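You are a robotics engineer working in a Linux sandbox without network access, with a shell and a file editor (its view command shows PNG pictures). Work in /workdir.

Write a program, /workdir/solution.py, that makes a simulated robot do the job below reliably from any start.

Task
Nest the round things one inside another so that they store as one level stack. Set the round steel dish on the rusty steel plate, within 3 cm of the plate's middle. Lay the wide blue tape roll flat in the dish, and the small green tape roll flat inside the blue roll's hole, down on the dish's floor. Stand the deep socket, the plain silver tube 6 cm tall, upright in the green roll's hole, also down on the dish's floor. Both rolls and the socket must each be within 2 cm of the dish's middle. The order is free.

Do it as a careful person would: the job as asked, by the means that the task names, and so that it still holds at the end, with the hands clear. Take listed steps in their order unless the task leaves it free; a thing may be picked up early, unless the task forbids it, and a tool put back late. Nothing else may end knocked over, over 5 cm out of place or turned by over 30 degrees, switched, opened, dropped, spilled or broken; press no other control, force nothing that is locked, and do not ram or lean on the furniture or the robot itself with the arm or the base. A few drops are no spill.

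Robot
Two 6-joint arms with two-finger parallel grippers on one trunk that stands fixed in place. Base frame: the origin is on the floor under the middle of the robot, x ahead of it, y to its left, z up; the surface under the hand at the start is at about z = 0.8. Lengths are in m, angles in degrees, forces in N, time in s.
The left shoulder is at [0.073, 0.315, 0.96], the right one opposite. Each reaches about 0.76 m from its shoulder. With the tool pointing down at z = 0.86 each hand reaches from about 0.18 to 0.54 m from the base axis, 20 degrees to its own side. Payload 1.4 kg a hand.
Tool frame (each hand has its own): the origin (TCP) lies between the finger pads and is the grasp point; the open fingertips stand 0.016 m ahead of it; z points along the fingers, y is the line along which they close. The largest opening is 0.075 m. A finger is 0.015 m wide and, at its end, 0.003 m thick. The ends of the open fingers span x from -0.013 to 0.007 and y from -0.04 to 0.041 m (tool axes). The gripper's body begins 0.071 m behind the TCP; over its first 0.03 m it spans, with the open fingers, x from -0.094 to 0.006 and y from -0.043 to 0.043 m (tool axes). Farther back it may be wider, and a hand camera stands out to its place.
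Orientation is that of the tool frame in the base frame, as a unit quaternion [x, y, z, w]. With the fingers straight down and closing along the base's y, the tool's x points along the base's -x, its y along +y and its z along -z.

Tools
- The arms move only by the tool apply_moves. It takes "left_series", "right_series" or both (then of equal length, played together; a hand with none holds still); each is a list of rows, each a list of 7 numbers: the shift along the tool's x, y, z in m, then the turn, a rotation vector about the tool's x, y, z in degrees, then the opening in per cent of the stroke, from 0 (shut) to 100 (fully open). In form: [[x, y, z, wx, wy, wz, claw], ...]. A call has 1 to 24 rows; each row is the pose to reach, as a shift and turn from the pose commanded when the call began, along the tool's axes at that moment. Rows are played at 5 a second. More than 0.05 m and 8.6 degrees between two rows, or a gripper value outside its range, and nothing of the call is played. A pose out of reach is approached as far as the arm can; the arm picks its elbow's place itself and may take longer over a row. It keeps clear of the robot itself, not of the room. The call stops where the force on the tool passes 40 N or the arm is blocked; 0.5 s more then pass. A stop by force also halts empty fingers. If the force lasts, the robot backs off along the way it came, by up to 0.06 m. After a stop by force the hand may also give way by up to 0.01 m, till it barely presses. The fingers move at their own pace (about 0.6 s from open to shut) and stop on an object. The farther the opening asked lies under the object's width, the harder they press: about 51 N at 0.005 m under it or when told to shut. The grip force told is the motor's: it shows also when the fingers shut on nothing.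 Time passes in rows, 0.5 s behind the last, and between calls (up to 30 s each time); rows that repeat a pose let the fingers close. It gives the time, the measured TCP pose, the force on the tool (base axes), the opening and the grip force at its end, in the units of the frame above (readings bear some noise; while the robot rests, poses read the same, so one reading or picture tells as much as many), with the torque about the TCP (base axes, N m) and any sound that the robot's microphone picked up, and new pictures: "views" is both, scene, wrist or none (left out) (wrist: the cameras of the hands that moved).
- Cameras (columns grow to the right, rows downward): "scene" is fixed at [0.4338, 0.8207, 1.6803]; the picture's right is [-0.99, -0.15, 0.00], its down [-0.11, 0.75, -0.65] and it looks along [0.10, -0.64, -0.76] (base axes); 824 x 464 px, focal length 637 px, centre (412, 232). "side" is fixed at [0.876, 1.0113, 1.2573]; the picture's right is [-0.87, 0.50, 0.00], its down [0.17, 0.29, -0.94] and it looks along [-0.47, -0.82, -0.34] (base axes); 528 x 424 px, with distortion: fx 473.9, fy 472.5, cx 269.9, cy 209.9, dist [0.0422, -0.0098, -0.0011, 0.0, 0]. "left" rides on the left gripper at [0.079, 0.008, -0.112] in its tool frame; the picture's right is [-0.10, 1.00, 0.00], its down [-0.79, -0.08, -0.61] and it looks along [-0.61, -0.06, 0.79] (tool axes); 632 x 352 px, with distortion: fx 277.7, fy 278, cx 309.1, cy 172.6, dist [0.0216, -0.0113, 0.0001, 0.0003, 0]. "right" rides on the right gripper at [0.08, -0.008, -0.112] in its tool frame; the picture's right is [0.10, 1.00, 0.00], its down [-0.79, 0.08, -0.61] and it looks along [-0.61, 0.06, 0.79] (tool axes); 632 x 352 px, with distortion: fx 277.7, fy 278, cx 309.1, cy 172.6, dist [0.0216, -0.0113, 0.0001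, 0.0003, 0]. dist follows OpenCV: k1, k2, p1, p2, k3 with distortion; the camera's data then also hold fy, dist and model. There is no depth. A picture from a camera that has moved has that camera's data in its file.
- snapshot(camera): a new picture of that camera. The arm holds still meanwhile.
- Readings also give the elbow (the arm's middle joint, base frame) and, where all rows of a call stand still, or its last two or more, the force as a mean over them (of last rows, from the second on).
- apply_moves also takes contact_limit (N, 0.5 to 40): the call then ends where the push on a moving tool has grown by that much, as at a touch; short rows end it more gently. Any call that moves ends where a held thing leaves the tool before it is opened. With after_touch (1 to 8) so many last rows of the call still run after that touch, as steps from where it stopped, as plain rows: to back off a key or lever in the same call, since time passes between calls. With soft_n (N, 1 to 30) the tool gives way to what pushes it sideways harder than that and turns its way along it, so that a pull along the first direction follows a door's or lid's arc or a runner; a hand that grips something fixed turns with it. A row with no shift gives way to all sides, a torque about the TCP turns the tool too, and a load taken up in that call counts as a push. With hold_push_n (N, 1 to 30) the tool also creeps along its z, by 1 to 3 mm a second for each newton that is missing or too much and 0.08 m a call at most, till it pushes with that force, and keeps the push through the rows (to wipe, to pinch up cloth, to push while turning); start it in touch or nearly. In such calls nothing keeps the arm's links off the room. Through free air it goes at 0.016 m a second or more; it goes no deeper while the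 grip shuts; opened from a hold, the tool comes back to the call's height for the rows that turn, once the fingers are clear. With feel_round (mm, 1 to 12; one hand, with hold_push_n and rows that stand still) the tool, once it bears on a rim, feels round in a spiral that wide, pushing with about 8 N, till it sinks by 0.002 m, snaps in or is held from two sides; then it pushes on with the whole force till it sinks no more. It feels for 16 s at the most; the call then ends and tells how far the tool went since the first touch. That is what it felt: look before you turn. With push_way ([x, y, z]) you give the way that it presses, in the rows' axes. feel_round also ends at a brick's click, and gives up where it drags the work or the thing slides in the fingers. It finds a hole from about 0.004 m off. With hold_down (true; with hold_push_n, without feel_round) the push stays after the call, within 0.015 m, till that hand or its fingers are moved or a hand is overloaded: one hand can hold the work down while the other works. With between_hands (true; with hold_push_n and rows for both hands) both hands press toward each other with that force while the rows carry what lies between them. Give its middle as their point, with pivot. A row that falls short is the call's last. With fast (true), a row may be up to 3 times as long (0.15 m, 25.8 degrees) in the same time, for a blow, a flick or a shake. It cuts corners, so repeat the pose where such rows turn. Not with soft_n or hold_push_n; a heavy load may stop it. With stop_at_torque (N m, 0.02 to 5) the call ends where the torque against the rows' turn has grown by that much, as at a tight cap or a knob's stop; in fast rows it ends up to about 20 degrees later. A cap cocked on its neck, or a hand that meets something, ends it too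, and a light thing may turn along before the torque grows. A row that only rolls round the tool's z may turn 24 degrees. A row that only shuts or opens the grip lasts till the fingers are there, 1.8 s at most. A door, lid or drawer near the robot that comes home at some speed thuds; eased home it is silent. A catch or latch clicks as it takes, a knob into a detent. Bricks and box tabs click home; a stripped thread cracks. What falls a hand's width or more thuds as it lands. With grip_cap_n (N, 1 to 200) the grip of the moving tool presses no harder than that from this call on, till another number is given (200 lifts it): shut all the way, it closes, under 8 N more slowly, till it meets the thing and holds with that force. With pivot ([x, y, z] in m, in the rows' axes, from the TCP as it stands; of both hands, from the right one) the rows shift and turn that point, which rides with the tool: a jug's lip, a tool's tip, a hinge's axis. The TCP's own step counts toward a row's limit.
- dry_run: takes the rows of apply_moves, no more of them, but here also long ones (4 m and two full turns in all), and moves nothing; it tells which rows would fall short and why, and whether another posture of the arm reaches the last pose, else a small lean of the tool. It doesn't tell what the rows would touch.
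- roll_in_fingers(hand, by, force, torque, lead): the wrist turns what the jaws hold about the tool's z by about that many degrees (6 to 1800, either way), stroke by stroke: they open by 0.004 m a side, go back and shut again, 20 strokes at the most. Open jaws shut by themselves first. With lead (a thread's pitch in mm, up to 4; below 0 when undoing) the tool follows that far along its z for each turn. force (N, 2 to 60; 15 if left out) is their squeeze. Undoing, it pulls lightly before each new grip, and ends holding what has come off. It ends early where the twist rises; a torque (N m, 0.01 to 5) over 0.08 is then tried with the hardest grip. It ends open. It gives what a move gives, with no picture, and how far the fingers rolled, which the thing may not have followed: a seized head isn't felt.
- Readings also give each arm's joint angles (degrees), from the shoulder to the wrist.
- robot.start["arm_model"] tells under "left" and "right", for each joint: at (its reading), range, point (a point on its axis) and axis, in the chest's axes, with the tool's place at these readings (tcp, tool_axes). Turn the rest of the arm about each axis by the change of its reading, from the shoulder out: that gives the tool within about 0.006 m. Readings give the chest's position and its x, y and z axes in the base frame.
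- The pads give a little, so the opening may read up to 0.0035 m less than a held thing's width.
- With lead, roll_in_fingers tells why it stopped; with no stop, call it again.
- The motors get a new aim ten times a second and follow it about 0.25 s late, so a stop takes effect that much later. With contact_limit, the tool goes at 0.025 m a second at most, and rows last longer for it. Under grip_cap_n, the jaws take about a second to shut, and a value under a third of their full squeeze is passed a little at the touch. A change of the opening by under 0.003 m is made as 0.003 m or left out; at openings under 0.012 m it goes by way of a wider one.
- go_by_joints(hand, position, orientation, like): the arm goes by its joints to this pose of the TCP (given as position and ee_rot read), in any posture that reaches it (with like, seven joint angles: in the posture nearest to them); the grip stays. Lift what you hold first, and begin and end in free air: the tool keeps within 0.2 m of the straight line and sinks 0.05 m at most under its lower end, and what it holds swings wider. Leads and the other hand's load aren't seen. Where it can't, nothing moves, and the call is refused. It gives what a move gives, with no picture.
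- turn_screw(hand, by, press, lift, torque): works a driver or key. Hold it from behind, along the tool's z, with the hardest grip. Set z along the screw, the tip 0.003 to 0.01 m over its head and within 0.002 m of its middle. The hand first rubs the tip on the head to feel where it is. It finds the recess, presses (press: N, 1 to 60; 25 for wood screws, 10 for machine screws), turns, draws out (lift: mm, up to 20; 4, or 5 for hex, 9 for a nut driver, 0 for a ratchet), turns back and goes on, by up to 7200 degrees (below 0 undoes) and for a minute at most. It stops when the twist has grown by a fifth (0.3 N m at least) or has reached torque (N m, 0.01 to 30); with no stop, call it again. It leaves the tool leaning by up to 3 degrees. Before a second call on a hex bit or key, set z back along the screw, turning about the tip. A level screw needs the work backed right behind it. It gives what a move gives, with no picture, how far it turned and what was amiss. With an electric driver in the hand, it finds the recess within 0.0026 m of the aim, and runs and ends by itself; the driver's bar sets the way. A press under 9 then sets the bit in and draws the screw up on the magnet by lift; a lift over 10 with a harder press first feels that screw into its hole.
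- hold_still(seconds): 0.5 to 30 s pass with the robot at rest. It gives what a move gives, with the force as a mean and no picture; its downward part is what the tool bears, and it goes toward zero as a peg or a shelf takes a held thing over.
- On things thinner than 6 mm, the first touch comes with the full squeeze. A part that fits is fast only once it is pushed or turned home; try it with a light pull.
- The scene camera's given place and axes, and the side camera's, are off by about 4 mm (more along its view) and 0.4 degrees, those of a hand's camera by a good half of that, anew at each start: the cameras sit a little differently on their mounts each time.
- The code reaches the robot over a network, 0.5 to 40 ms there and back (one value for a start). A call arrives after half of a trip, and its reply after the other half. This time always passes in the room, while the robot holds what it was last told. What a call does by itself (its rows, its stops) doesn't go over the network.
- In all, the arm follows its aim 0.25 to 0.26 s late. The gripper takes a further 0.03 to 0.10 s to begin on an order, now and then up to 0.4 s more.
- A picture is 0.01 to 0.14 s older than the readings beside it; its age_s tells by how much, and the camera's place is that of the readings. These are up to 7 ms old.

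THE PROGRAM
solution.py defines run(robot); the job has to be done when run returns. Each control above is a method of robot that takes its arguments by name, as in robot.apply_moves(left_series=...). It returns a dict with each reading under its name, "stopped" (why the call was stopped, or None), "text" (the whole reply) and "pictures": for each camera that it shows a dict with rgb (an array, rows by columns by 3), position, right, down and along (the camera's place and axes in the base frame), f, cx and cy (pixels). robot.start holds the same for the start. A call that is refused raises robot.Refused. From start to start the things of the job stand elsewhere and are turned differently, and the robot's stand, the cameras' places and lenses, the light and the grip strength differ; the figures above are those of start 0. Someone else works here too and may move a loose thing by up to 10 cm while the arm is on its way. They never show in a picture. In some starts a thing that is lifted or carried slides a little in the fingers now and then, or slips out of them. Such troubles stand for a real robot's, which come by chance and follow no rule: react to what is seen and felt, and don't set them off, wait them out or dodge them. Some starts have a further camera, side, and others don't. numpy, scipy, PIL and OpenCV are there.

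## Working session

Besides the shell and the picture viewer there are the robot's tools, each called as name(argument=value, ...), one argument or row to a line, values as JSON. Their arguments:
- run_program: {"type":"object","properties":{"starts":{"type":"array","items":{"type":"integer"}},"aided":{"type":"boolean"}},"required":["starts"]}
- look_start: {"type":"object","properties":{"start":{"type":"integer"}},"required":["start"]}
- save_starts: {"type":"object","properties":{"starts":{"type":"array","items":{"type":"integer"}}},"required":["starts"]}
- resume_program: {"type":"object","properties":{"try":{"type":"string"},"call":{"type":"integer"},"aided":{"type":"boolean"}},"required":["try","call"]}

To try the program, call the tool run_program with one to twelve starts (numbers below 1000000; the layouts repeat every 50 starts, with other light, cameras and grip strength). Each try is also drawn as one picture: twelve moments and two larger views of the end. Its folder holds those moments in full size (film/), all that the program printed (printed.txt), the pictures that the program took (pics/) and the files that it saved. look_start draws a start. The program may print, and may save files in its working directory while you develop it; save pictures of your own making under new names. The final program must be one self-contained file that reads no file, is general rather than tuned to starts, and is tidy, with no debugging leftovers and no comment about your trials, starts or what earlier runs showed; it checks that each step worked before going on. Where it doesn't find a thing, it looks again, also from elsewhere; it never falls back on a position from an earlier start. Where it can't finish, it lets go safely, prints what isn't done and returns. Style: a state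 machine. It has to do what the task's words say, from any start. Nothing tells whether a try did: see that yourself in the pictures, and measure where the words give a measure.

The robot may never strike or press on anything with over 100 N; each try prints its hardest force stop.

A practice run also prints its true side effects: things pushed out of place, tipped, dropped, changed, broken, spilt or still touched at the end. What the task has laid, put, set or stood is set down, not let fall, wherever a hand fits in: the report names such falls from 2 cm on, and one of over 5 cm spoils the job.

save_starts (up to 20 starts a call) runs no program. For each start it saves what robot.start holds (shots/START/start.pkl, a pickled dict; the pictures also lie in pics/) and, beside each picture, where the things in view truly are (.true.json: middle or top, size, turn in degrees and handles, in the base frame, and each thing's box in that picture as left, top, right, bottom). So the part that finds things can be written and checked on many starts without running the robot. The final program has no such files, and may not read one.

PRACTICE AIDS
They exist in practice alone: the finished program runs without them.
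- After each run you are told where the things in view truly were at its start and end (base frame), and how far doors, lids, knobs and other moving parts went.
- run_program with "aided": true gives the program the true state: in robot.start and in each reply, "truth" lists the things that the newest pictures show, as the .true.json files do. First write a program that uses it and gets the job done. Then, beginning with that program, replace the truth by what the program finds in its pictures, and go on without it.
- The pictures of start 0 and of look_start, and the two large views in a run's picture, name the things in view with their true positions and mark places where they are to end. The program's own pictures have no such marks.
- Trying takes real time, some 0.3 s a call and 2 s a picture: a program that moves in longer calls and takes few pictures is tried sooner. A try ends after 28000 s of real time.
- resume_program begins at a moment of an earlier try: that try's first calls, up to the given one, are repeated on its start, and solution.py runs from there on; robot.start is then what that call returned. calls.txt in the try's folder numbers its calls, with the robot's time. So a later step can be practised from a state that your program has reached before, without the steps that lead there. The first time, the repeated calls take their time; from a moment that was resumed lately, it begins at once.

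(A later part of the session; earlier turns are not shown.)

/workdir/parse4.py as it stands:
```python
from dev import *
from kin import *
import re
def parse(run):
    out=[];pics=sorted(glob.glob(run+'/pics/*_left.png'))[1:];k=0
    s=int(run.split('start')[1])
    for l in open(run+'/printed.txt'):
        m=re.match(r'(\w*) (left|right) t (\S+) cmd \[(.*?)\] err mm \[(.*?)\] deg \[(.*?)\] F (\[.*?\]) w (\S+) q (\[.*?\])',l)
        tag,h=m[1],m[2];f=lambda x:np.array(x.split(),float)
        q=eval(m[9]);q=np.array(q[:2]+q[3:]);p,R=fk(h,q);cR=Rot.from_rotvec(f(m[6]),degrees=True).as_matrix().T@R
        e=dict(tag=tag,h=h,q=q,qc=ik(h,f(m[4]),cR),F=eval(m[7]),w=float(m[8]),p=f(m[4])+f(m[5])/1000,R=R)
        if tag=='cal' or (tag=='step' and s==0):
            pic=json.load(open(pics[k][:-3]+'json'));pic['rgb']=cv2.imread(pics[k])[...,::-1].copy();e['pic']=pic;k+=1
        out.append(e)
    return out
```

```bash
cd /workdir; cat src/a_geo.py
```

```text
"""Nests a steel dish, two tape rolls and a deep socket on a rusty plate.

Each hand first calibrates its pose readings against the grain of the table.
A state machine then takes one thing at a time through find, grasp, place and
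check, in the order dish, green roll, blue roll, socket. Things are measured by
fitting their outlines to the pictures, on the table as well as in the fingers.

Poses are 4 x 4 matrices in the base frame, lengths are in metres and angles in
degrees. The origin of a thing is the middle of its underside.
"""
import itertools
from dataclasses import dataclass

import cv2
import numpy as np
from scipy.spatial.transform import Rotation

TABLE = 0.8
UP = np.array([0.0, 0.0, 1.0])


# ---------------------------------------------------------------- poses

def shift(x, y=None, z=None):
    pose = np.eye(4)
    pose[:3, 3] = x if y is None else (x, y, z)
    return pose


def turn(axis, degrees):
    c, s = np.cos(np.radians(degrees)), np.sin(np.radians(degrees))
    i, j = {"x": (1, 2), "y": (2, 0), "z": (0, 1)}[axis]
    pose = np.eye(4)
    pose[i, i], pose[i, j], pose[j, i], pose[j, j] = c, -s, s, c
    return pose


def inverse(pose):
    return np.linalg.inv(pose)


def carry(pose, points):
    return np.asarray(points) @ pose[:3, :3].T + pose[:3, 3]


def nudge(step, about):
    """The motion by step (a shift and a rotation vector) about a point."""
    pose = shift(about + step[:3])
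    pose[:3, :3] = Rotation.from_rotvec(step[3:], degrees=True).as_matrix()
    return pose @ shift(-about)


def difference(pose, origin):
    """The step that takes origin to pose, in base axes."""
    rotation = Rotation.from_matrix(pose[:3, :3] @ origin[:3, :3].T)
    return np.r_[pose[:3, 3] - origin[:3, 3], rotation.as_rotvec(degrees=True)]


def raised(pose, height):
    return shift(0, 0, height) @ pose


def aimed(point, heading, tilt, roll=0.0):
    """A tool pose: fingers down, then tilted forward along the heading."""
    return shift(point) @ turn("z", heading) @ turn("y", 180 - tilt) @ turn("z", roll)


def slope(pose):
    return np.degrees(np.arccos(min(1.0, abs(pose[2, 2]))))


def apart(a, b):
    return np.linalg.norm(a[:2, 3] - b[:2, 3])


def unit(vectors):
    return vectors / (np.linalg.norm(vectors, axis=-1, keepdims=True) + 1e-12)


# ---------------------------------------------------------------- shapes

@dataclass
class Edge:
    """Points on an outline, with its direction and the way out of the thing."""
    points: np.ndarray
    along: np.ndarray
    outward: np.ndarray
    channel: str


def circle(radius, z, channel, count, sense=1, keep=None):
    angles = np.linspace(0, 2 * np.pi, count, endpoint=False)
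    radial = np.c_[np.cos(angles), np.sin(angles), np.zeros(count)]
    if keep:
        radial = radial[keep(radial)]
    return Edge(radial * radius + z * UP, np.cross(UP, radial), sense * radial, channel)


def line(start, end, outward, channel, count):
    start, end = np.asarray(start, float), np.asarray(end, float)
    points = start + np.linspace(0.06, 0.94, count)[:, None] * (end - start)
    return Edge(points, np.tile(unit(end - start), (count, 1)), np.tile(outward, (count, 1)), channel)


def clip_rays(points, eye, axis, low, high):
    """The span of each ray from a point (0) to the eye (1) that lies in a slab."""
    run = eye[axis] - points[..., axis]
    run = np.where(np.abs(run) < 1e-9, 1e-9, run)
    a, b = (low - points[..., axis]) / run, (high - points[..., axis]) / run
    return np.maximum(np.minimum(a, b), 0), np.minimum(np.maximum(a, b), 1)


@dataclass(frozen=True)
class Round:
    """An upright tube."""
    name: str
    outer: float
    inner: float
    height: float

    def distance(self, points):
        gaps = np.stack([np.hypot(points[..., 0], points[..., 1]) - self.outer,
                         np.abs(points[..., 2] - self.height / 2) - self.height / 2])
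        return np.linalg.norm(np.maximum(gaps, 0), axis=0) + np.minimum(gaps.max(0), 0)

    def hides(self, points, eye, grow):
        first, last = clip_rays(points, eye, 2, -grow, self.height + grow)
        start, run = points[..., :2], eye[:2] - points[..., :2]
        nearest = np.clip(-(start * run).sum(-1) / ((run * run).sum(-1) + 1e-12), first, last)
        least, *ends = (np.linalg.norm(start + t[..., None] * run, axis=-1) for t in (nearest, first, last))
        return (first < last) & (least < self.outer + grow) & (np.maximum(*ends) > self.inner - grow)

    def skin(self):
        return np.vstack([circle(self.outer, z, "", 12).points for z in (0, self.height)])


@dataclass(frozen=True)
class Roll(Round):
    core: float
    colour: str

    def outline(self, eye):
        face = self.height if eye[2] > self.height / 2 else 0.0
        return [circle(self.core, face, self.colour, 56, sense=-1),
                circle(self.outer, face, self.colour, 72, keep=lambda n: n @ eye < self.outer),
                circle(self.outer, self.height - face, self.colour, 36, keep=lambda n: n @ eye > 1.1 * self.outer)]


@dataclass(frozen=True)
class Dish(Round):
    floor: float
    floor_radius: float

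    def outline(self, eye):
        return [circle(self.outer - 0.001, self.height, "any", 96),
                circle(self.floor_radius, self.floor, "any", 48)]


class Socket(Round):
    def outline(self, eye):
        end = self.height if eye[2] > self.height / 2 else 0.0
        edges = [circle(self.outer, end, "any", 32),
                 circle(self.outer, self.height - end, "any", 24, keep=lambda n: n @ eye > self.outer)]
        if abs(eye[2] - end) > 0.3 * np.linalg.norm(eye[:2]):
            edges.append(circle(self.inner, end, "any", 24))
        spread = np.arccos(min(1.0, self.outer / np.linalg.norm(eye[:2])))
        for angle in np.arctan2(eye[1], eye[0]) + np.array([-spread, spread]):
            radial = np.array([np.cos(angle), np.sin(angle), 0])
            edges.append(line(radial * self.outer, radial * self.outer + self.height * UP, radial, "any", 24))
        return edges


@dataclass(frozen=True)
class Block:
    name: str
    length: float
    width: float
    height: float

    def bounds(self):
        return np.array([[-self.length, -self.width, 0], [self.length, self.width, 2 * self.height]]) / 2

    def distance(self, points):
        low, high = self.bounds()
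        gaps = np.maximum(low - points, points - high)
        return np.linalg.norm(np.maximum(gaps, 0), axis=-1) + np.minimum(gaps.max(-1), 0)

    def hides(self, points, eye, grow):
        low, high = self.bounds()
        spans = np.array([clip_rays(points, eye, k, low[k] - grow, high[k] + grow) for k in range(3)])
        return spans[:, 0].max(0) < spans[:, 1].min(0)

    def outline(self, eye):
        corners = np.array([[1, 1, 0], [-1, 1, 0], [-1, -1, 0], [1, -1, 0]]) * self.bounds()[1]
        edges = []
        for a, b in zip(corners, np.roll(corners, -1, axis=0)):
            outward = unit(a + b)
            level = 0 if (eye - a) @ outward > 0 else self.height
            edges.append(line(a + level * UP, b + level * UP, outward, "any", 28))
        return edges


PLATE = Block("rusty plate", 0.17, 0.11, 0.012)
DISH = Dish("steel dish", 0.075, 0.072, 0.042, floor=0.014, floor_radius=0.063)
BLUE = Roll("blue roll", 0.056, 0.038, 0.025, core=0.041, colour="blue")
GREEN = Roll("green roll", 0.031, 0.0175, 0.019, core=0.0205, colour="green")
SOCKET = Socket("socket", 0.0125, 0.0095, 0.06)
CARTON = Block("cardboard box", 0.38, 0.315, 0.21)
CLUTTER = Block("tall things in the box", 0.25, 0.315, 0.36)
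PAIL = Round("red pail", 0.155, 0.0, 0.37)


def finger(side, width):
    """The outer and the inner edge of a finger as its camera sees them, tip first."""
    thickness = [0.0022, 0.0057, 0.0105, 0.0245]
    outer = np.c_[[0.006] * 4, side * (width / 2 + 0.001 + np.array(thickness)), [0.015, -0.009, -0.022, -0.052]]
    inner = np.c_[[0.001, -0.012, -0.024, -0.04], [side * width / 2] * 4, [0.016, 0.008, -0.008, -0.034]]
    return outer, inner
```

```bash
cd /workdir; cat src/b_vision.py
```

```text
# ---------------------------------------------------------------- pictures

class View:
    """A picture, its camera and the pixels that the hand leaves free."""

    def __init__(self, picture):
        self.picture = picture
        self.pose = shift(picture["position"])
        self.pose[:3, :3] = Rotation.from_matrix(
            np.array([picture["right"], picture["down"], picture["along"]]).T).as_matrix()
        self.rgb = cv2.GaussianBlur(picture["rgb"].astype(np.float32), (0, 0), 0.7)
        self.free = np.zeros(self.rgb.shape[:2], np.float32)
        self.free[3:-3, 3:-3] = 1
        self.channels = {}

    @property
    def eye(self):
        return self.pose[:3, 3]

    def project(self, points):
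        local = (points - self.eye) @ self.pose[:3, :3]
        x, y = np.moveaxis(np.clip(local[..., :2] / np.maximum(local[..., 2:], 1e-4), -1.6, 1.6), -1, 0)
        k1, k2, p1, p2, k3 = self.picture.get("dist", np.zeros(5))
        r2 = np.minimum(x * x + y * y, 2.5)
        gain = 1 + r2 * (k1 + r2 * (k2 + r2 * k3))
        x, y = x * gain + 2 * p1 * x * y + p2 * (r2 + 2 * x * x), y * gain + 2 * p2 * x * y + p1 * (r2 + 2 * y * y)
        f, fy = self.picture["f"], self.picture.get("fy", self.picture["f"])
        pixels = np.stack([f * x + self.picture["cx"], fy * y + self.picture["cy"]], -1)
        return np.where(local[..., 2:] > 0.01, pixels, -100.0)

    def mask_hand(self, tool, width):
        parts = [np.array([[0.007, y, z] for y in (-0.08, 0.08) for z in (-0.06, -0.1)])]
        for side in (-1, 1):
            outer, inner = finger(side, width)
            parts += [np.vstack([outer[k:k + 2], inner[k:k + 2]]) for k in range(3)]
            parts.append(np.vstack([outer[3], inner[3], outer[3] - 0.015 * UP, [-0.09, side * width / 2, -0.06]]))
        hand = np.zeros(self.free.shape, np.uint8)
        for part in parts:
            cv2.fillConvexPoly(hand, cv2.convexHull(self.project(carry(tool, part)).astype(np.int32)), 1)
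        self.free[cv2.dilate(hand, np.ones((11, 11), np.uint8)) > 0] = 0

    def channel(self, name):
        if name not in self.channels:
            r, g, b = np.moveaxis(self.rgb, -1, 0)
            total = r + g + b + 40
            self.channels[name] = {
                "blue": lambda: (b - r) / 60,
                "green": lambda: (g - r) / 30,
                "dark": lambda: -3 * np.log(total),
                "any": lambda: np.dstack([2 * np.log(total), 8 * (r - b) / total]),
                "is blue": lambda: np.clip(10 * (b - np.maximum(r, g)) / total - 0.4, 0, 1),
                "is green": lambda: np.clip(12 * (g - np.maximum(r, b)) / total - 0.1, 0, 1),
                "is red": lambda: np.clip(6 * (r - 2 * g + b) / total - 0.9, 0, 1),
                "is rust": lambda: np.clip(14 * (r - 2 * g + b) / total - 0.7, 0, 1),
                "is grey": lambda: np.clip(1 - 5 * np.abs(r - b) / total, 0, 1),
            }[name]()
        return self.channels[name]

    def sample(self, image, pixels):
        grid = pixels.astype(np.float32).reshape(len(pixels), -1, 2)
        values = cv2.remap(image, grid, None, cv2.INTER_LINEAR)
        return values.reshape(pixels.shape[:-1] + image.shape[2:])

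    def sees(self, points, solids, grow=0.002):
        visible = self.sample(self.free, self.project(points)) > 0.99
        for shape, pose in solids:
            back = inverse(pose)
            visible &= ~shape.hides(carry(back, points), carry(back, self.eye), grow)
        return visible


class Plan:
    """A view redrawn as seen from straight above, for things at one height."""

    def __init__(self, view, area, z, step, solids):
        (x0, x1), (y0, y1) = area
        x, y = np.meshgrid(np.arange(x0, x1, step), np.arange(y0, y1, step))
        self.view, self.step = view, step
        self.points = np.dstack([x, y, np.full_like(x, z)])
        self.pixels = view.project(self.points)
        self.seen = (view.sees(self.points, solids) & (view.eye[2] > z + 0.02)).astype(np.float32)

    def image(self, channel):
        return self.view.sample(self.view.channel(channel), self.pixels)

    def offsets(self, reach):
        ticks = self.step * np.arange(-int(reach / self.step), int(reach / self.step) + 1)
        return np.meshgrid(ticks, ticks)

    def mean(self, image, stencil, least=0.35):
        """The mean under the stencil at each place; low where too little of it is seen."""
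        def total(values):
            return cv2.filter2D(values.astype(np.float32), -1, kernel, borderType=cv2.BORDER_CONSTANT)
        kernel = (stencil / np.abs(stencil).sum()).astype(np.float32)
        summed = total(image * self.seen)
        kernel = np.abs(kernel)
        return summed / np.maximum(total(self.seen), least)

    def ring(self, channel, inner, outer):
        radius = np.hypot(*self.offsets(outer))
        return self.mean(self.image(channel), (radius >= inner) & (radius <= outer))

    def edge(self, normals, stencil):
        """How well edges with these normals (as angles) lie under the stencil."""
        image = cv2.GaussianBlur(self.image("any"), (0, 0), 1)
        gx, gy = (cv2.Sobel(image, -1, *order, scale=0.125) for order in ((1, 0), (0, 1)))
        power = (gx * gx + gy * gy).sum(-1) + 0.01
        straight, slanted = (gx * gx - gy * gy).sum(-1) / power, 2 * (gx * gy).sum(-1) / power
        parts = ((straight, stencil * np.cos(2 * normals)), (slanted, stencil * np.sin(2 * normals)))
        return sum(self.mean(image, part, 0.6) * np.abs(part).sum() for image, part in parts) / stencil.sum()

    def round_edge(self, radius):
        x, y = self.offsets(radius + 2 * self.step)
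        return self.edge(np.arctan2(y, x), np.abs(np.hypot(x, y) - radius) < self.step)

    def oblong(self, length, width, heading):
        """Stencils of an oblong: its inside, its border, the border's normals and its surroundings."""
        x, y = self.offsets(np.hypot(length, width) / 2 + 0.015)
        angle = np.radians(heading)
        u = np.abs(x * np.cos(angle) + y * np.sin(angle)) - length / 2
        v = np.abs(y * np.cos(angle) - x * np.sin(angle)) - width / 2
        gap = np.maximum(u, v)
        return gap < 0, np.abs(gap) < self.step, angle + (v > u) * np.pi / 2, (gap > 0.003) & (gap < 0.015)

    def peaks(self, score, least, count=2):
        score = score.copy()
        for _ in range(count):
            index = np.unravel_index(score.argmax(), score.shape)
            if score[index] < least:
                return
            yield float(score[index]), index
            score[np.linalg.norm(self.points - self.points[index], axis=-1) < 0.03] = -1


# ---------------------------------------------------------------- fitting outlines

RESTING = np.array([0.03, 0.03, 0.0015, 0.7, 0.7, 10])
LOOSE = np.array([0.03, 0.03, 0.02, 12, 12, 10])


@dataclass
class Fit:
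    pose: np.ndarray
    share: float    # of the visible outline that lies on edges of the picture
    shown: float    # of the outline that is visible


def find_edges(view, pixels, normals, channel, span):
    """The offset along each normal to the best edge, and whether there is one."""
    steps = np.arange(-span - 1, span + 1.1, 0.5)
    across = normals[:, ::-1] * [1, -1]
    spots = pixels[:, None] + steps[:, None] * normals[:, None]
    profile = sum(view.sample(view.channel(channel), spots + k * across[:, None]) for k in (-1.2, 0, 1.2)) / 3
    drop = profile[:, :-2] - profile[:, 2:]
    strength = np.linalg.norm(drop, axis=-1) if drop.ndim == 3 else drop
    left, middle, right = strength[:, :-2], strength[:, 1:-1], strength[:, 2:]
    valid = (middle >= left) & (middle > right) & (middle > 0.1)
    valid &= view.sample(view.free, spots[:, 2:-2]) > 0.99
    if channel in ("blue", "green"):
        valid &= view.sample(view.channel("is " + channel), spots[:, 2:-2] - 2.5 * normals[:, None]) > 0.1
    merit = valid * np.sqrt(np.abs(middle)) * np.exp(-0.5 * (steps[2:-2] / (0.8 * span)) ** 2)
    best = np.arange(len(pixels)), merit.argmax(1)
    fine = 0.25 * (right - left)[best] / np.maximum((2 * middle - left - right)[best], 1e-6)
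    return steps[2:-2][best[1]] + np.clip(fine, -0.25, 0.25), valid[best]


def fit(shape, guess, views, solids, spread, spans=(10, 7, 5, 3, 3, 2)):
    """Moves a shape from the guess, by about spread at most, till its outline matches the views."""
    middle = carry(guess, [0, 0, shape.height / 2])
    step, share, shown = np.zeros(6), 0.0, 0.0
    for span in spans:
        pose = nudge(step, middle) @ guess
        probes = [nudge(step + 1e-3 * delta, middle) @ guess for delta in np.diag(spread)]
        slopes, offsets, visible, total = [np.zeros((0, 6))], [np.zeros(0)], 0, 0
        for view in views:
            for edge in shape.outline(carry(inverse(pose), view.eye)):
                total += len(edge.points)
                if not len(edge.points):
                    continue
                points = carry(pose, edge.points)
                keep = view.sees(points, solids) & view.sees(points, [(shape, pose)], -0.001)
                if not keep.any():
                    continue
                local = edge.points[keep]
                pixels, ahead, outside = (view.project(carry(pose, local + 1e-4 * way))
                                          for way in (0, edge.along[keep], edge.outward[keep]))
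                normals = unit(ahead - pixels)[:, ::-1] * [1, -1]
                normals *= np.where(((outside - pixels) * normals).sum(1) < 0, -1, 1)[:, None]
                offset, found = find_edges(view, pixels, normals, edge.channel, span)
                moved = [((view.project(carry(probe, local)) - pixels) * normals).sum(1) for probe in probes]
                slopes.append(1e3 * np.array(moved).T[found])
                offsets.append(offset[found])
                visible += keep.sum()
        slopes, offsets = np.vstack(slopes), np.concatenate(offsets)
        share, shown = (np.abs(offsets) < 1.3).sum() / max(visible, 20), visible / total
        change = np.zeros(6)
        for scale in span * np.array([0.7, 0.5, 0.35, 0.35]):
            weight = 0.5 / (1 + ((offsets - slopes @ change) / scale) ** 2) ** 2
            change = np.linalg.solve(slopes.T @ (slopes * weight[:, None]) + np.eye(6),
                                     slopes.T @ (weight * offsets) - step / spread)
        step += change * spread
    return Fit(nudge(step, middle) @ guess, share, shown)


# ---------------------------------------------------------------- searching

def propose(shape, view, area, base, solids):
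    """Likely poses, with their scores, of a shape that rests level at the height base."""
    step = 0.001 if shape is SOCKET else 0.002
    plan = Plan(view, area, base + shape.height, step, solids)
    if not plan.seen.any():
        return []
    headings = np.zeros(plan.seen.shape)
    if shape is PLATE:
        scores, grey = [], plan.image("is grey")
        for heading in range(0, 180, 6):
            inside, border, normals, around = plan.oblong(PLATE.length, PLATE.width, heading)
            scores.append(plan.edge(normals, border) + plan.mean(plan.image("dark") / 6 + grey, inside, 0.01)
                          - plan.mean(plan.image("dark") / 6 + grey, around, 0.01))
        rust = plan.ring("is rust", 0, 0.04)
        score, headings = np.minimum(3 * rust, 1) * np.max(scores, 0), 6 * np.argmax(scores, 0)
    elif shape is DISH:
        grey = plan.ring("is grey", 0, 0.068) - plan.ring("is grey", 0.078, 0.092)
        score = plan.round_edge(DISH.outer - 0.001) + grey
    elif shape is SOCKET:
        score = (plan.round_edge(SOCKET.outer) + plan.round_edge(SOCKET.inner)) * plan.ring("is grey", 0, 0.012)
    else:
        colour = "is " + shape.colour
        score = plan.ring(colour, shape.core, shape.outer) - plan.ring(colour, 0, shape.inner)
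    return [(value, shift(*plan.points[index][:2], base) @ turn("z", headings[index]))
            for value, index in plan.peaks(score, 0.3)]


def find_carton(views):
    """The pose of the cardboard box, from its light rim round a dark inside."""
    area = (0.3, 1.3), (-0.6, 0.5)
    plans = [Plan(view, area, TABLE + CARTON.height, 0.003, []) for view in views]
    best = 0.0, None
    for heading in range(-12, 13, 3):
        score = 0
        for plan in plans:
            _, rim, normals, _ = plan.oblong(CARTON.length - 0.006, CARTON.width - 0.006, heading)
            _, within, _, _ = plan.oblong(CARTON.length - 0.03, CARTON.width - 0.03, heading)
            lit = plan.image("dark") / 3 + plan.image("is grey")
            size = (len(rim) - len(within)) // 2
            contrast = np.pad(within, size) / within.sum() - rim / rim.sum()
            score = score + plan.edge(normals, rim) + plan.mean(lit - np.median(lit[plan.seen > 0]), contrast, 0.6)
        for value, index in plans[0].peaks(score, best[0], 1):
            best = value, shift(*plans[0].points[index][:2], TABLE) @ turn("z", heading)
    return best


def find_pail(views, solids):
    """The pose of the red pail, from red inside its silhouette and none beside it."""
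    x, y = np.meshgrid(np.arange(0.4, 1.0, 0.01), np.arange(-0.8, 0.8, 0.01))
    feet = np.c_[x.ravel(), y.ravel(), np.full(x.size, TABLE)]
    score = np.zeros(len(feet))
    for view, height in itertools.product(views, np.linspace(0.02, 0.34, 9)):
        radius = 0.125 + 0.06 * height
        toward = unit((view.eye - feet) * [1, 1, 0])
        for angle, scale, sign in [(a, 0.95, 1) for a in (-75, -40, 0, 40, 75)] + [(a, 1.25, -1) for a in (-90, 90)]:
            points = feet + height * UP + scale * radius * toward @ turn("z", angle)[:3, :3]
            red = view.sample(view.channel("is red"), view.project(points)) > 0.5
            score += view.sees(points, solids) * np.where(red, sign, -0.5 * (sign > 0))
    return score.max(), shift(feet[score.argmax()])
```

```bash
cd /workdir; cat kin.py; echo ------; cat explib.py; echo ------; cat cal3.py; echo -----; cat cal1.py; echo -----; cat cal2.py
```

```text
import numpy as np
from scipy.spatial.transform import Rotation as Rot
def Rx(a): c,s=np.cos(a),np.sin(a); return np.array([[1,0,0],[0,c,-s],[0,s,c]])
def Ry(a): c,s=np.cos(a),np.sin(a); return np.array([[c,0,s],[0,1,0],[-s,0,c]])
def Rz(a): c,s=np.cos(a),np.sin(a); return np.array([[c,-s,0],[s,c,0],[0,0,1]])
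SGN={'left':-1,'right':1}
KP=np.array([0.06,0.3,0.96,0.02,0.264,0.245,0.06,0.0738,0.1667,0.0438,0,0,0,0,0,0,0,0,0,0])
def fk(h,q,K=KP,frames=False):
    s=SGN[h];q=np.radians(q)+K[10:16]
    R=Rz(s*q[0]);p0=np.array([K[0],-s*K[1],K[2]]);p=p0+R@[K[3],0,0];F=[(p0,R[:,2]*s),(p,R[:,1])]
    R=R@Ry(q[1]);p=p+R@[0,0,K[4]];F.append((p,R[:,1]))
    R=R@Ry(q[2]);p=p+R@[-K[6],0,K[5]];F.append((p,R[:,1]))
    R=R@Ry(q[3]);p=p+R@[K[16],s*K[17],K[7]];F.append((p,R[:,0]*s))
    R=R@Rx(s*(q[4]-np.pi/2));F.append((p,R[:,2]*s))
    R=R@Rz(s*q[5]);p=p+R@[K[9],s*K[18],K[8]]
    return (p,R,F) if frames else (p,R)
def q6(d,h): q=d[h+'_joint angles']; return np.array(q[:2]+q[3:])
LO=np.array([-148,-88,2,-88,2,-118.]);HI=np.array([173,118,175,88,178,118.])
def ik(h,p,R):
    s=SGN[h];w=p-R@[KP[9],0,KP[8]];b=np.array([KP[0],-s*KP[1],KP[2]]);w=w-b
    az=np.arctan2(w[1],w[0]);M=Rz(-az)@R
    side=np.arcsin(np.clip(-M[1,2],-1,1));pitch=np.arctan2(M[0,2],M[2,2])%(2*np.pi);roll=np.arctan2(M[1,0],M[1,1])
    r=np.hypot(w[0],w[1])-KP[3]-KP[7]*np.sin(pitch);z=w[2]-KP[7]*np.cos(pitch)
    a,bb=KP[4],np.hypot(KP[5],KP[6]);c=(r*r+z*z-a*a-bb*bb)/(2*a*bb)
    if abs(c)>1: return None
    e=np.arccos(c);q2=np.arctan2(r,z)-np.arctan2(bb*np.sin(e),a+bb*c);q3=e+np.arctan2(KP[6],KP[5])
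    return np.degrees([s*az,q2,q3,pitch-q2-q3,np.pi/2+s*side,s*roll])
def ok(q,m=2): return q is not None and (q>LO+m).all() and (q<HI-m).all()
------
import numpy as np, pickle, cv2, time
from scipy.spatial.transform import Rotation as Rot
np.set_printoptions(precision=4,suppress=True,linewidth=160)
BASE={'left':np.array([0.06,0.3]),'right':np.array([0.06,-0.3])}
def orient(az,tilt,roll=0):
    return (Rot.from_euler('z',az,degrees=True)*Rot.from_euler('y',180-tilt,degrees=True)*Rot.from_euler('z',roll,degrees=True)).as_matrix()
def azim(h,p): return np.degrees(np.arctan2(p[1]-BASE[h][1],p[0]-BASE[h][0]))
LOG=[]
class Arm:
    def __init__(s,robot,h):
        s.r=robot;s.h=h;s.take(robot.start);s.cp=s.p.copy();s.cR=s.R.copy();s.g=100
    def take(s,d):
        s.d=d;s.p=np.array(d[s.h+'_position']);s.R=Rot.from_quat(d[s.h+'_ee_rot']).as_matrix()
    def go(s,p,R=None,g=None,v=0.04,views=None,tag='',hold=0,**kw):
        p=np.array(p,float);R=s.cR if R is None else R; g=s.g if g is None else g
        dp=s.cR.T@(p-s.cp);w=Rot.from_matrix(s.cR.T@R).as_rotvec(degrees=True)
        n=int(max(1,np.ceil(np.linalg.norm(dp)/v),np.ceil(np.linalg.norm(w)/8)))
        if n+hold>24:
            s.go((p+s.cp)/2,s.cR@Rot.from_rotvec(w/2,degrees=True).as_matrix(),g,v); return s.go(p,R,g,v,views,tag,hold,**kw)
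        rows=[[*(dp*k/n),*(w*k/n),g] for k in range(1,n+1)]; rows+=[rows[-1]]*hold
        if views: kw['views']=views
        d=s.r.apply_moves(**{s.h+'_series':[[float(x) for x in r] for r in rows]},**kw)
        s.cp,s.cR,s.g=p,R,g;s.take(d)
        print(tag,s.h,'t',d['t'],'cmd',p,'err mm',(s.p-p)*1000,'deg',Rot.from_matrix(s.R@R.T).as_rotvec(degrees=True).round(2),'F',d[s.h+'_contact_force'],'w',d[s.h+'_width'],'q',d[s.h+'_joint angles'],d['stopped'] or '')
        LOG.append((tag,s.h,p,R,d))
        return d
def dump(): pickle.dump(LOG,open('log.pkl','wb'))
------
from cal1 import *
OUT=pickle.load(open('v/calout.pkl','rb'))
def jac(q):
    p,R,F=fk('left',q,frames=True);return p,R,F,np.array([np.r_[np.cross(a,p-o)*1000*np.pi/180,a] for o,a in F]).T
def grav(p,R,F):
    pts=[(F[1][0]+F[2][0])/2,(F[2][0]+F[3][0])/2,F[4][0],p+R@[-.044,0,-.1]];m=[1.2,1.,.4,.8];first=[1,2,3,5]
    return np.array([sum(a@np.cross(x-o,[0,0,-9.8*mm]) for x,mm,f in zip(pts,m,first) if j<=f) for j,(o,a) in enumerate(F)])
for name,use in[('tool',(0,)),('tool+base',(0,1)),('+joint',(0,1,2)),('+sag',(0,1,2,3)),('+lash',(0,1,2,3,4))]:
  for s,L in OUT.items():
    A=[];b=[];W=[]
    for q,qc,p,R,x,sd in L:
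        if sd[3:].max()>.25: continue
        p,R,F,J=jac(q);Z=np.zeros((3,3));t=np.block([[R,Z],[Z,R]])
        g=np.zeros((6,4));g[0,0]=g[1,1]=1;g[:3,2]=np.cross([0,0,1],p-[.5,.1,0])*17.45;g[5,2]=1;g[:3,3]=(p-[.5,.1,.8])*10
        blocks=[t,g,J,J*grav(p,R,F),J*np.clip((qc-q)/.15,-1,1)*[1,1,1,1,1,1]]
        A.append(np.hstack([blocks[k] for k in use]));b.append(x);W.append([1,1,1,6,6,6])
    pri=[[5,5,5,4,4,4],[2,2,.4,.5],[.4]*6,[.1,.1,.1,.3,.3,.3],[.2]*6];pri=np.concatenate([pri[k] for k in use])
    A=np.vstack(A);b=np.concatenate(b);W=np.concatenate(W)*1.5
    x=np.linalg.lstsq(np.vstack([A*W[:,None],np.diag(1/pri)]),np.r_[b*W,0*pri],rcond=None)[0]
    print(name,s,'rms',(A@x-b).reshape(-1,6).std(0), x if name in('tool','+lash') else '')
-----
from parse4 import *
from scipy.optimize import least_squares
np.set_printoptions(precision=2,suppress=True,linewidth=170)
def Kd(p): return np.array([[p['f'],0,p['cx']],[0,p['fy'],p['cy']],[0,0,1]]),np.array(p['dist'],float)
def camR(p): return np.array([p['right'],p['down'],p['along']]).T
def feats(p,so):
    res=0.0008;c=[so[0]-0.1,0.12];half=0.5
    n=int(2*half/res); u=(np.arange(n)-n/2+.5)*res
    Y,X=np.meshgrid(c[1]-u,c[0]-u);P=np.stack([X,Y,np.full_like(X,.8)],-1)
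    q=(P-p['position'])@camR(p)
    uv=proj(p,P).astype(np.float32)
    m=(q[...,2]>0.03)&(np.abs(q[...,0]/q[...,2])<1.2)&(np.abs(q[...,1]/q[...,2])<.7)&(uv[...,0]>4)&(uv[...,0]<627)&(uv[...,1]>4)&(uv[...,1]<255)
    m&=~((np.abs(uv[...,0]-303)<(uv[...,1]-115)*0.6))
    m&=(X>so[0]-0.36)&~((X>so[0]-0.12)&(Y<so[1]+0.06))&(np.linalg.norm(q,axis=-1)<0.5)
    g=cv2.remap(p['rgb'][...,1].copy(),uv[...,0],uv[...,1],cv2.INTER_CUBIC)
    g=cv2.createCLAHE(3,(16,16)).apply(g)
    k,d=cv2.SIFT_create(3000,contrastThreshold=0.01,edgeThreshold=15).detectAndCompute(g,m.astype(np.uint8))
    if len(k)<5: return None
    xy=np.array([x.pt for x in k]);W=np.c_[c[0]-(xy[:,1]-n/2+.5)*res,c[1]-(xy[:,0]-n/2+.5)*res,np.full(len(k),.8)]
    return W,d,cv2.undistortPoints(proj(p,W)[:,None],*Kd(p))[:,0]
def anchors(p,T):
    im=p['rgb'].astype(float);R,G,B=im.transpose(2,0,1);S=R+G+B+30;out=[]
    for n,ch,r,z in[('insulating tape',(G-np.maximum(R,B))/S,.019,.819),('masking tape',(B-np.maximum(R,G))/S,.041,.825)]:
        m=(cv2.GaussianBlur(ch,(0,0),.6)>0.05).astype(np.uint8);cs,hi=cv2.findContours(m,cv2.RETR_CCOMP,cv2.CHAIN_APPROX_NONE)
        c=np.r_[T[n]['centre'][:2],z];uv=proj(p,c)
        for k,cn in enumerate(cs):
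            if hi[0][k][3]>=0 and cv2.contourArea(cn)>60 and np.linalg.norm(cn[:,0].mean(0)-uv)<45:
                out.append((c,r,cv2.undistortPoints(cn[::max(1,len(cn)//20)].astype(float),*Kd(p))[:,0]))
    return out
if __name__=='__main__':
  for s in(0,3,4,13):
    d,T=load(s);so=T['deep socket']['centre'];D=[e for e in parse(f'runs/004_start{s}') if 'pic' in e]
    F=[feats(e['pic'],so) for e in D];M=[]
    for i in range(len(D)):
        for j in range(i):
            if F[i] is None or F[j] is None or (j>22 and i-j>2): continue
            mm=cv2.BFMatcher().knnMatch(F[i][1],F[j][1],2);a=np.array([(m.queryIdx,m.trainIdx) for m,n in mm if m.distance<.8*n.distance]).reshape(-1,2)
            a=a[np.linalg.norm(F[i][0][a[:,0]]-F[j][0][a[:,1]],axis=1)<0.06]
            for n,r in[('steel parts dish',.12),('insulating tape',.06),('steel plate',.11),('masking tape',.09)]:
                a=a[np.linalg.norm(F[i][0][a[:,0],:2]-T[n]['centre'][:2],axis=1)>r]
            if len(a)<12: continue
            H,inl=cv2.findHomography(F[i][0][a[:,0],:2],F[j][0][a[:,1],:2],cv2.RANSAC,0.0012)
            if H is None or inl.sum()<12: continue
            a=a[inl[:,0]>0];a=a[np.random.permutation(len(a))[:30]];M.append((i,j,F[i][2][a[:,0]],F[j][2][a[:,1]]))
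    A=[anchors(e['pic'],T) for e in D]
    print(s,len(M),sum(map(len,A)))
    pickle.dump((D,M,A),open(f'v/cal{s}.pkl','wb'))
-----
from cal1 import *
from scipy.sparse import lil_matrix
def back(R,c,x,z):
    v=np.c_[x,np.ones(len(x))]@R.T;t=(z-c[2])/v[:,2];return c[:2]+v[:,:2]*t[:,None],t
OUT={}
for s in(0,3,4,13):
    D,M,A=pickle.load(open(f'v/cal{s}.pkl','rb'));n=len(D)
    def poses(x):
        o=[]
        for i,e in enumerate(D):
            dR=Rot.from_rotvec(x[6*i+3:6*i+6],degrees=True).as_matrix();o.append((dR@camR(e['pic']),e['p']+x[6*i:6*i+3]/1000+dR@(e['pic']['position']-e['p'])))
        return o
    def res(x,sp=False):
        P=poses(x);o=[];I=[]
        for i,j,a,b in M:
            w,t=back(*P[i],a,.8);q=(np.c_[w,np.full(len(w),.8)]-P[j][1])@P[j][0];o.append(((q[:,:2]/q[:,2:]-b)*277).ravel());I.append((i,j))
        for i in range(n):
            for c,r,pts in A[i]:
                w,t=back(*P[i],pts,c[2]);dd=np.linalg.norm(w-c[:2],axis=1);o.append((dd-dd.mean())/t*277*.5);I.append((i,))
            o.append(x[6*i:6*i+6]/[15,15,15,8,8,8]);I.append((i,))
        if sp:
            S=lil_matrix((sum(map(len,o)),6*n));k=0
            for r,ii in zip(o,I):
                for i in ii:S[k:k+len(r),6*i:6*i+6]=1
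                k+=len(r)
            return S
        return np.concatenate(o)
    x=np.zeros(6*n);S=res(x,True)
    from scipy.optimize._numdiff import approx_derivative
    for it in range(14):
        r=res(x);J=approx_derivative(res,x,'2-point',abs_step=1e-3,sparsity=S).toarray();w=1/(1+(r/max(0.7,20*.5**it))**2)
        H=J.T@(J*w[:,None]);x=x-np.linalg.solve(H,J.T@(w*r))
    sd=np.sqrt(np.diag(np.linalg.inv(H))).reshape(-1,6)*.5
    print(s,'median res',np.median(np.abs(r)))
    X=x.reshape(-1,6);OUT[s]=[(e['q'],e['qc'],e['p'],e['R'],X[i],sd[i]) for i,e in enumerate(D)]
    for i,e in enumerate(D):
        if sd[i,3:].max()<.3 and (s==0 and i%2==0 or i<8): print(e['q'],'base',X[i],'tool',e['R'].T@X[i,:3],e['R'].T@X[i,3:],sd[i,[0,3]])
pickle.dump(OUT,open('v/calout.pkl','wb'))
```

```bash
cd /workdir; cat dev.py; echo -----; cat mont.py; echo ----; cat parse4.py; echo -----; cat t1.py; echo ----; cat mock.py; ls v runs
```

```text
import json,pickle,glob,os,cv2
import numpy as np
from mont import mont
def load(s):
    d=pickle.load(open(f'shots/{s}/start.pkl','rb'))
    T={}
    for f in glob.glob(f'shots/{s}/pics/*.true.json'):
        for t in json.load(open(f))['things']: T.setdefault(t['name'],t)
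    return d,T
def proj(p,P):
    R=np.array([p['right'],p['down'],p['along']]); q=(np.asarray(P,float)-np.array(p['position']))@R.T
    x=q[...,0]/q[...,2];y=q[...,1]/q[...,2]
    if 'dist' in p:
        k1,k2,p1,p2,k3=p['dist'];r2=x*x+y*y;s=1+k1*r2+k2*r2*r2
        x,y=x*s+2*p1*x*y+p2*(r2+2*x*x),y*s+p1*(r2+2*y*y)+2*p2*x*y
    return np.stack([p['f']*x+p['cx'],p.get('fy',p['f'])*y+p['cy']],-1)
def ortho(p,c,z,half,res):
    n=int(2*half/res); u=(np.arange(n)-n/2+.5)*res
    Y,X=np.meshgrid(c[1]-u,c[0]-u)
    uv=proj(p,np.stack([X,Y,np.full_like(X,z)],-1)).astype(np.float32)
    return cv2.remap(np.ascontiguousarray(p['rgb'][...,::-1]),uv[...,0],uv[...,1],cv2.INTER_CUBIC)
def circ(c,r,z,n=90):
    a=np.linspace(0,2*np.pi,n); return np.stack([c[0]+r*np.cos(a),c[1]+r*np.sin(a),np.full(n,z)],-1)
def drawc(im,p,P,col,sc=1):
    q=(P-np.array(p['position']))@np.array(p['along'])
    if q.min()<0.02: return
    uv=proj(p,P)
    if np.abs(uv).max()>3000: return
    cv2.polylines(im,[(((uv+.5)*sc-.5)*16).astype(np.int32)],False,col,1,cv2.LINE_AA,4)
def rect(t,z):
    a=np.radians(t['yaw']);R=np.array([[np.cos(a),-np.sin(a)],[np.sin(a),np.cos(a)]])
    q=np.array([[1,1],[1,-1],[-1,-1],[-1,1],[1,1]])*[.085,.055]@R.T+t['centre'][:2]
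    return np.c_[q,np.full(5,z)]
def overlay(p,T,sc=1):
    im=cv2.resize(np.ascontiguousarray(p['rgb'][...,::-1]),None,fx=sc,fy=sc,interpolation=cv2.INTER_CUBIC)
    for n,r,z in [('steel parts dish',.074,.842),('masking tape',.056,.825),('insulating tape',.031,.819),('deep socket',.0125,1.024)]:
        drawc(im,p,circ(T[n]['centre'],r,z),(0,255,255),sc)
    drawc(im,p,rect(T['steel plate'],.812),(0,255,255),sc)
    return im
-----
import cv2,sys,numpy as np
def mont(files,out,cols,scale=1.0,labels=None):
    ims=[]
    for i,f in enumerate(files):
        im=cv2.imread(f) if isinstance(f,str) else f.copy()
        if im is None: im=np.zeros((100,100,3),np.uint8)
        im=cv2.resize(im,None,fx=scale,fy=scale,interpolation=cv2.INTER_AREA if scale<1 else cv2.INTER_CUBIC)
        if labels is not None: cv2.putText(im,str(labels[i]),(4,18),0,0.6,(0,255,255),2)
        ims.append(im)
    h=max(i.shape[0] for i in ims);w=max(i.shape[1] for i in ims)
    rows=(len(ims)+cols-1)//cols
    M=np.zeros((rows*h,cols*w,3),np.uint8)
    for k,i in enumerate(ims): M[k//cols*h:k//cols*h+i.shape[0],k%cols*w:k%cols*w+i.shape[1]]=i
    cv2.imwrite(out,M)
----
from dev import *
from kin import *
import re
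def parse(run):
    out=[];pics=sorted(glob.glob(run+'/pics/*_left.png'))[1:];k=0
    s=int(run.split('start')[1])
    for l in open(run+'/printed.txt'):
        m=re.match(r'(\w*) (left|right) t (\S+) cmd \[(.*?)\] err mm \[(.*?)\] deg \[(.*?)\] F (\[.*?\]) w (\S+) q (\[.*?\])',l)
        tag,h=m[1],m[2];f=lambda x:np.array(x.split(),float)
        q=eval(m[9]);q=np.array(q[:2]+q[3:]);p,R=fk(h,q);cR=Rot.from_rotvec(f(m[6]),degrees=True).as_matrix().T@R
        e=dict(tag=tag,h=h,q=q,qc=ik(h,f(m[4]),cR),F=eval(m[7]),w=float(m[8]),p=f(m[4])+f(m[5])/1000,R=R)
        if tag=='cal' or (tag=='step' and s==0):
            pic=json.load(open(pics[k][:-3]+'json'));pic['rgb']=cv2.imread(pics[k])[...,::-1].copy();e['pic']=pic;k+=1
        out.append(e)
    return out
-----
from dev import *
import core as C,time
np.set_printoptions(precision=3,suppress=True,linewidth=170)
for s in range(40):
    d,T=load(s);so=np.array(T['deep socket']['centre']);t=time.time()
    V=[C.View(d['pictures'][c]) for c in('scene','side')];o=[]
    for vs in (V[:1],V):
        v,P=C.find_carton(vs);o+=[round(v,2),((P[:2,3]-so[:2])*1000).round(),round(np.degrees(np.arctan2(P[1,0],P[0,0])))]
        v,Q=C.find_pail(vs,[(C.CARTON,P)]);o+=[v,((Q[:2,3]-so[:2]-[-.044,-.515])*1000).round(),'|']
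    print(s,*o,round(time.time()-t,1))
----
import pickle,sys,json,numpy as np,time
from dev import load
from scipy.spatial.transform import Rotation as Rot
class Robot:
    class Refused(Exception): pass
    def __init__(s,n):
        s.start,T=load(n);s.start['truth']=list(T.values());s.n=0
    def apply_moves(s,**k):
        s.n+=1;return dict(s.start)
import solution,io,contextlib,signal
for n in (0,3,4,13):
    r=Robot(n);t=time.time();signal.alarm(60)
    with contextlib.redirect_stdout(io.StringIO()): solution.run(r)
    print(n,r.n,time.time()-t)
runs:
003_start1
004_start0
004_start13
004_start3
004_start4

v:
a.png
b.png
c.png
cal0.pkl
cal13.pkl
cal3.pkl
cal4.pkl
calout.pkl
scene0.png
scene12.png
scene24.png
scene36.png
tp.pkl
```

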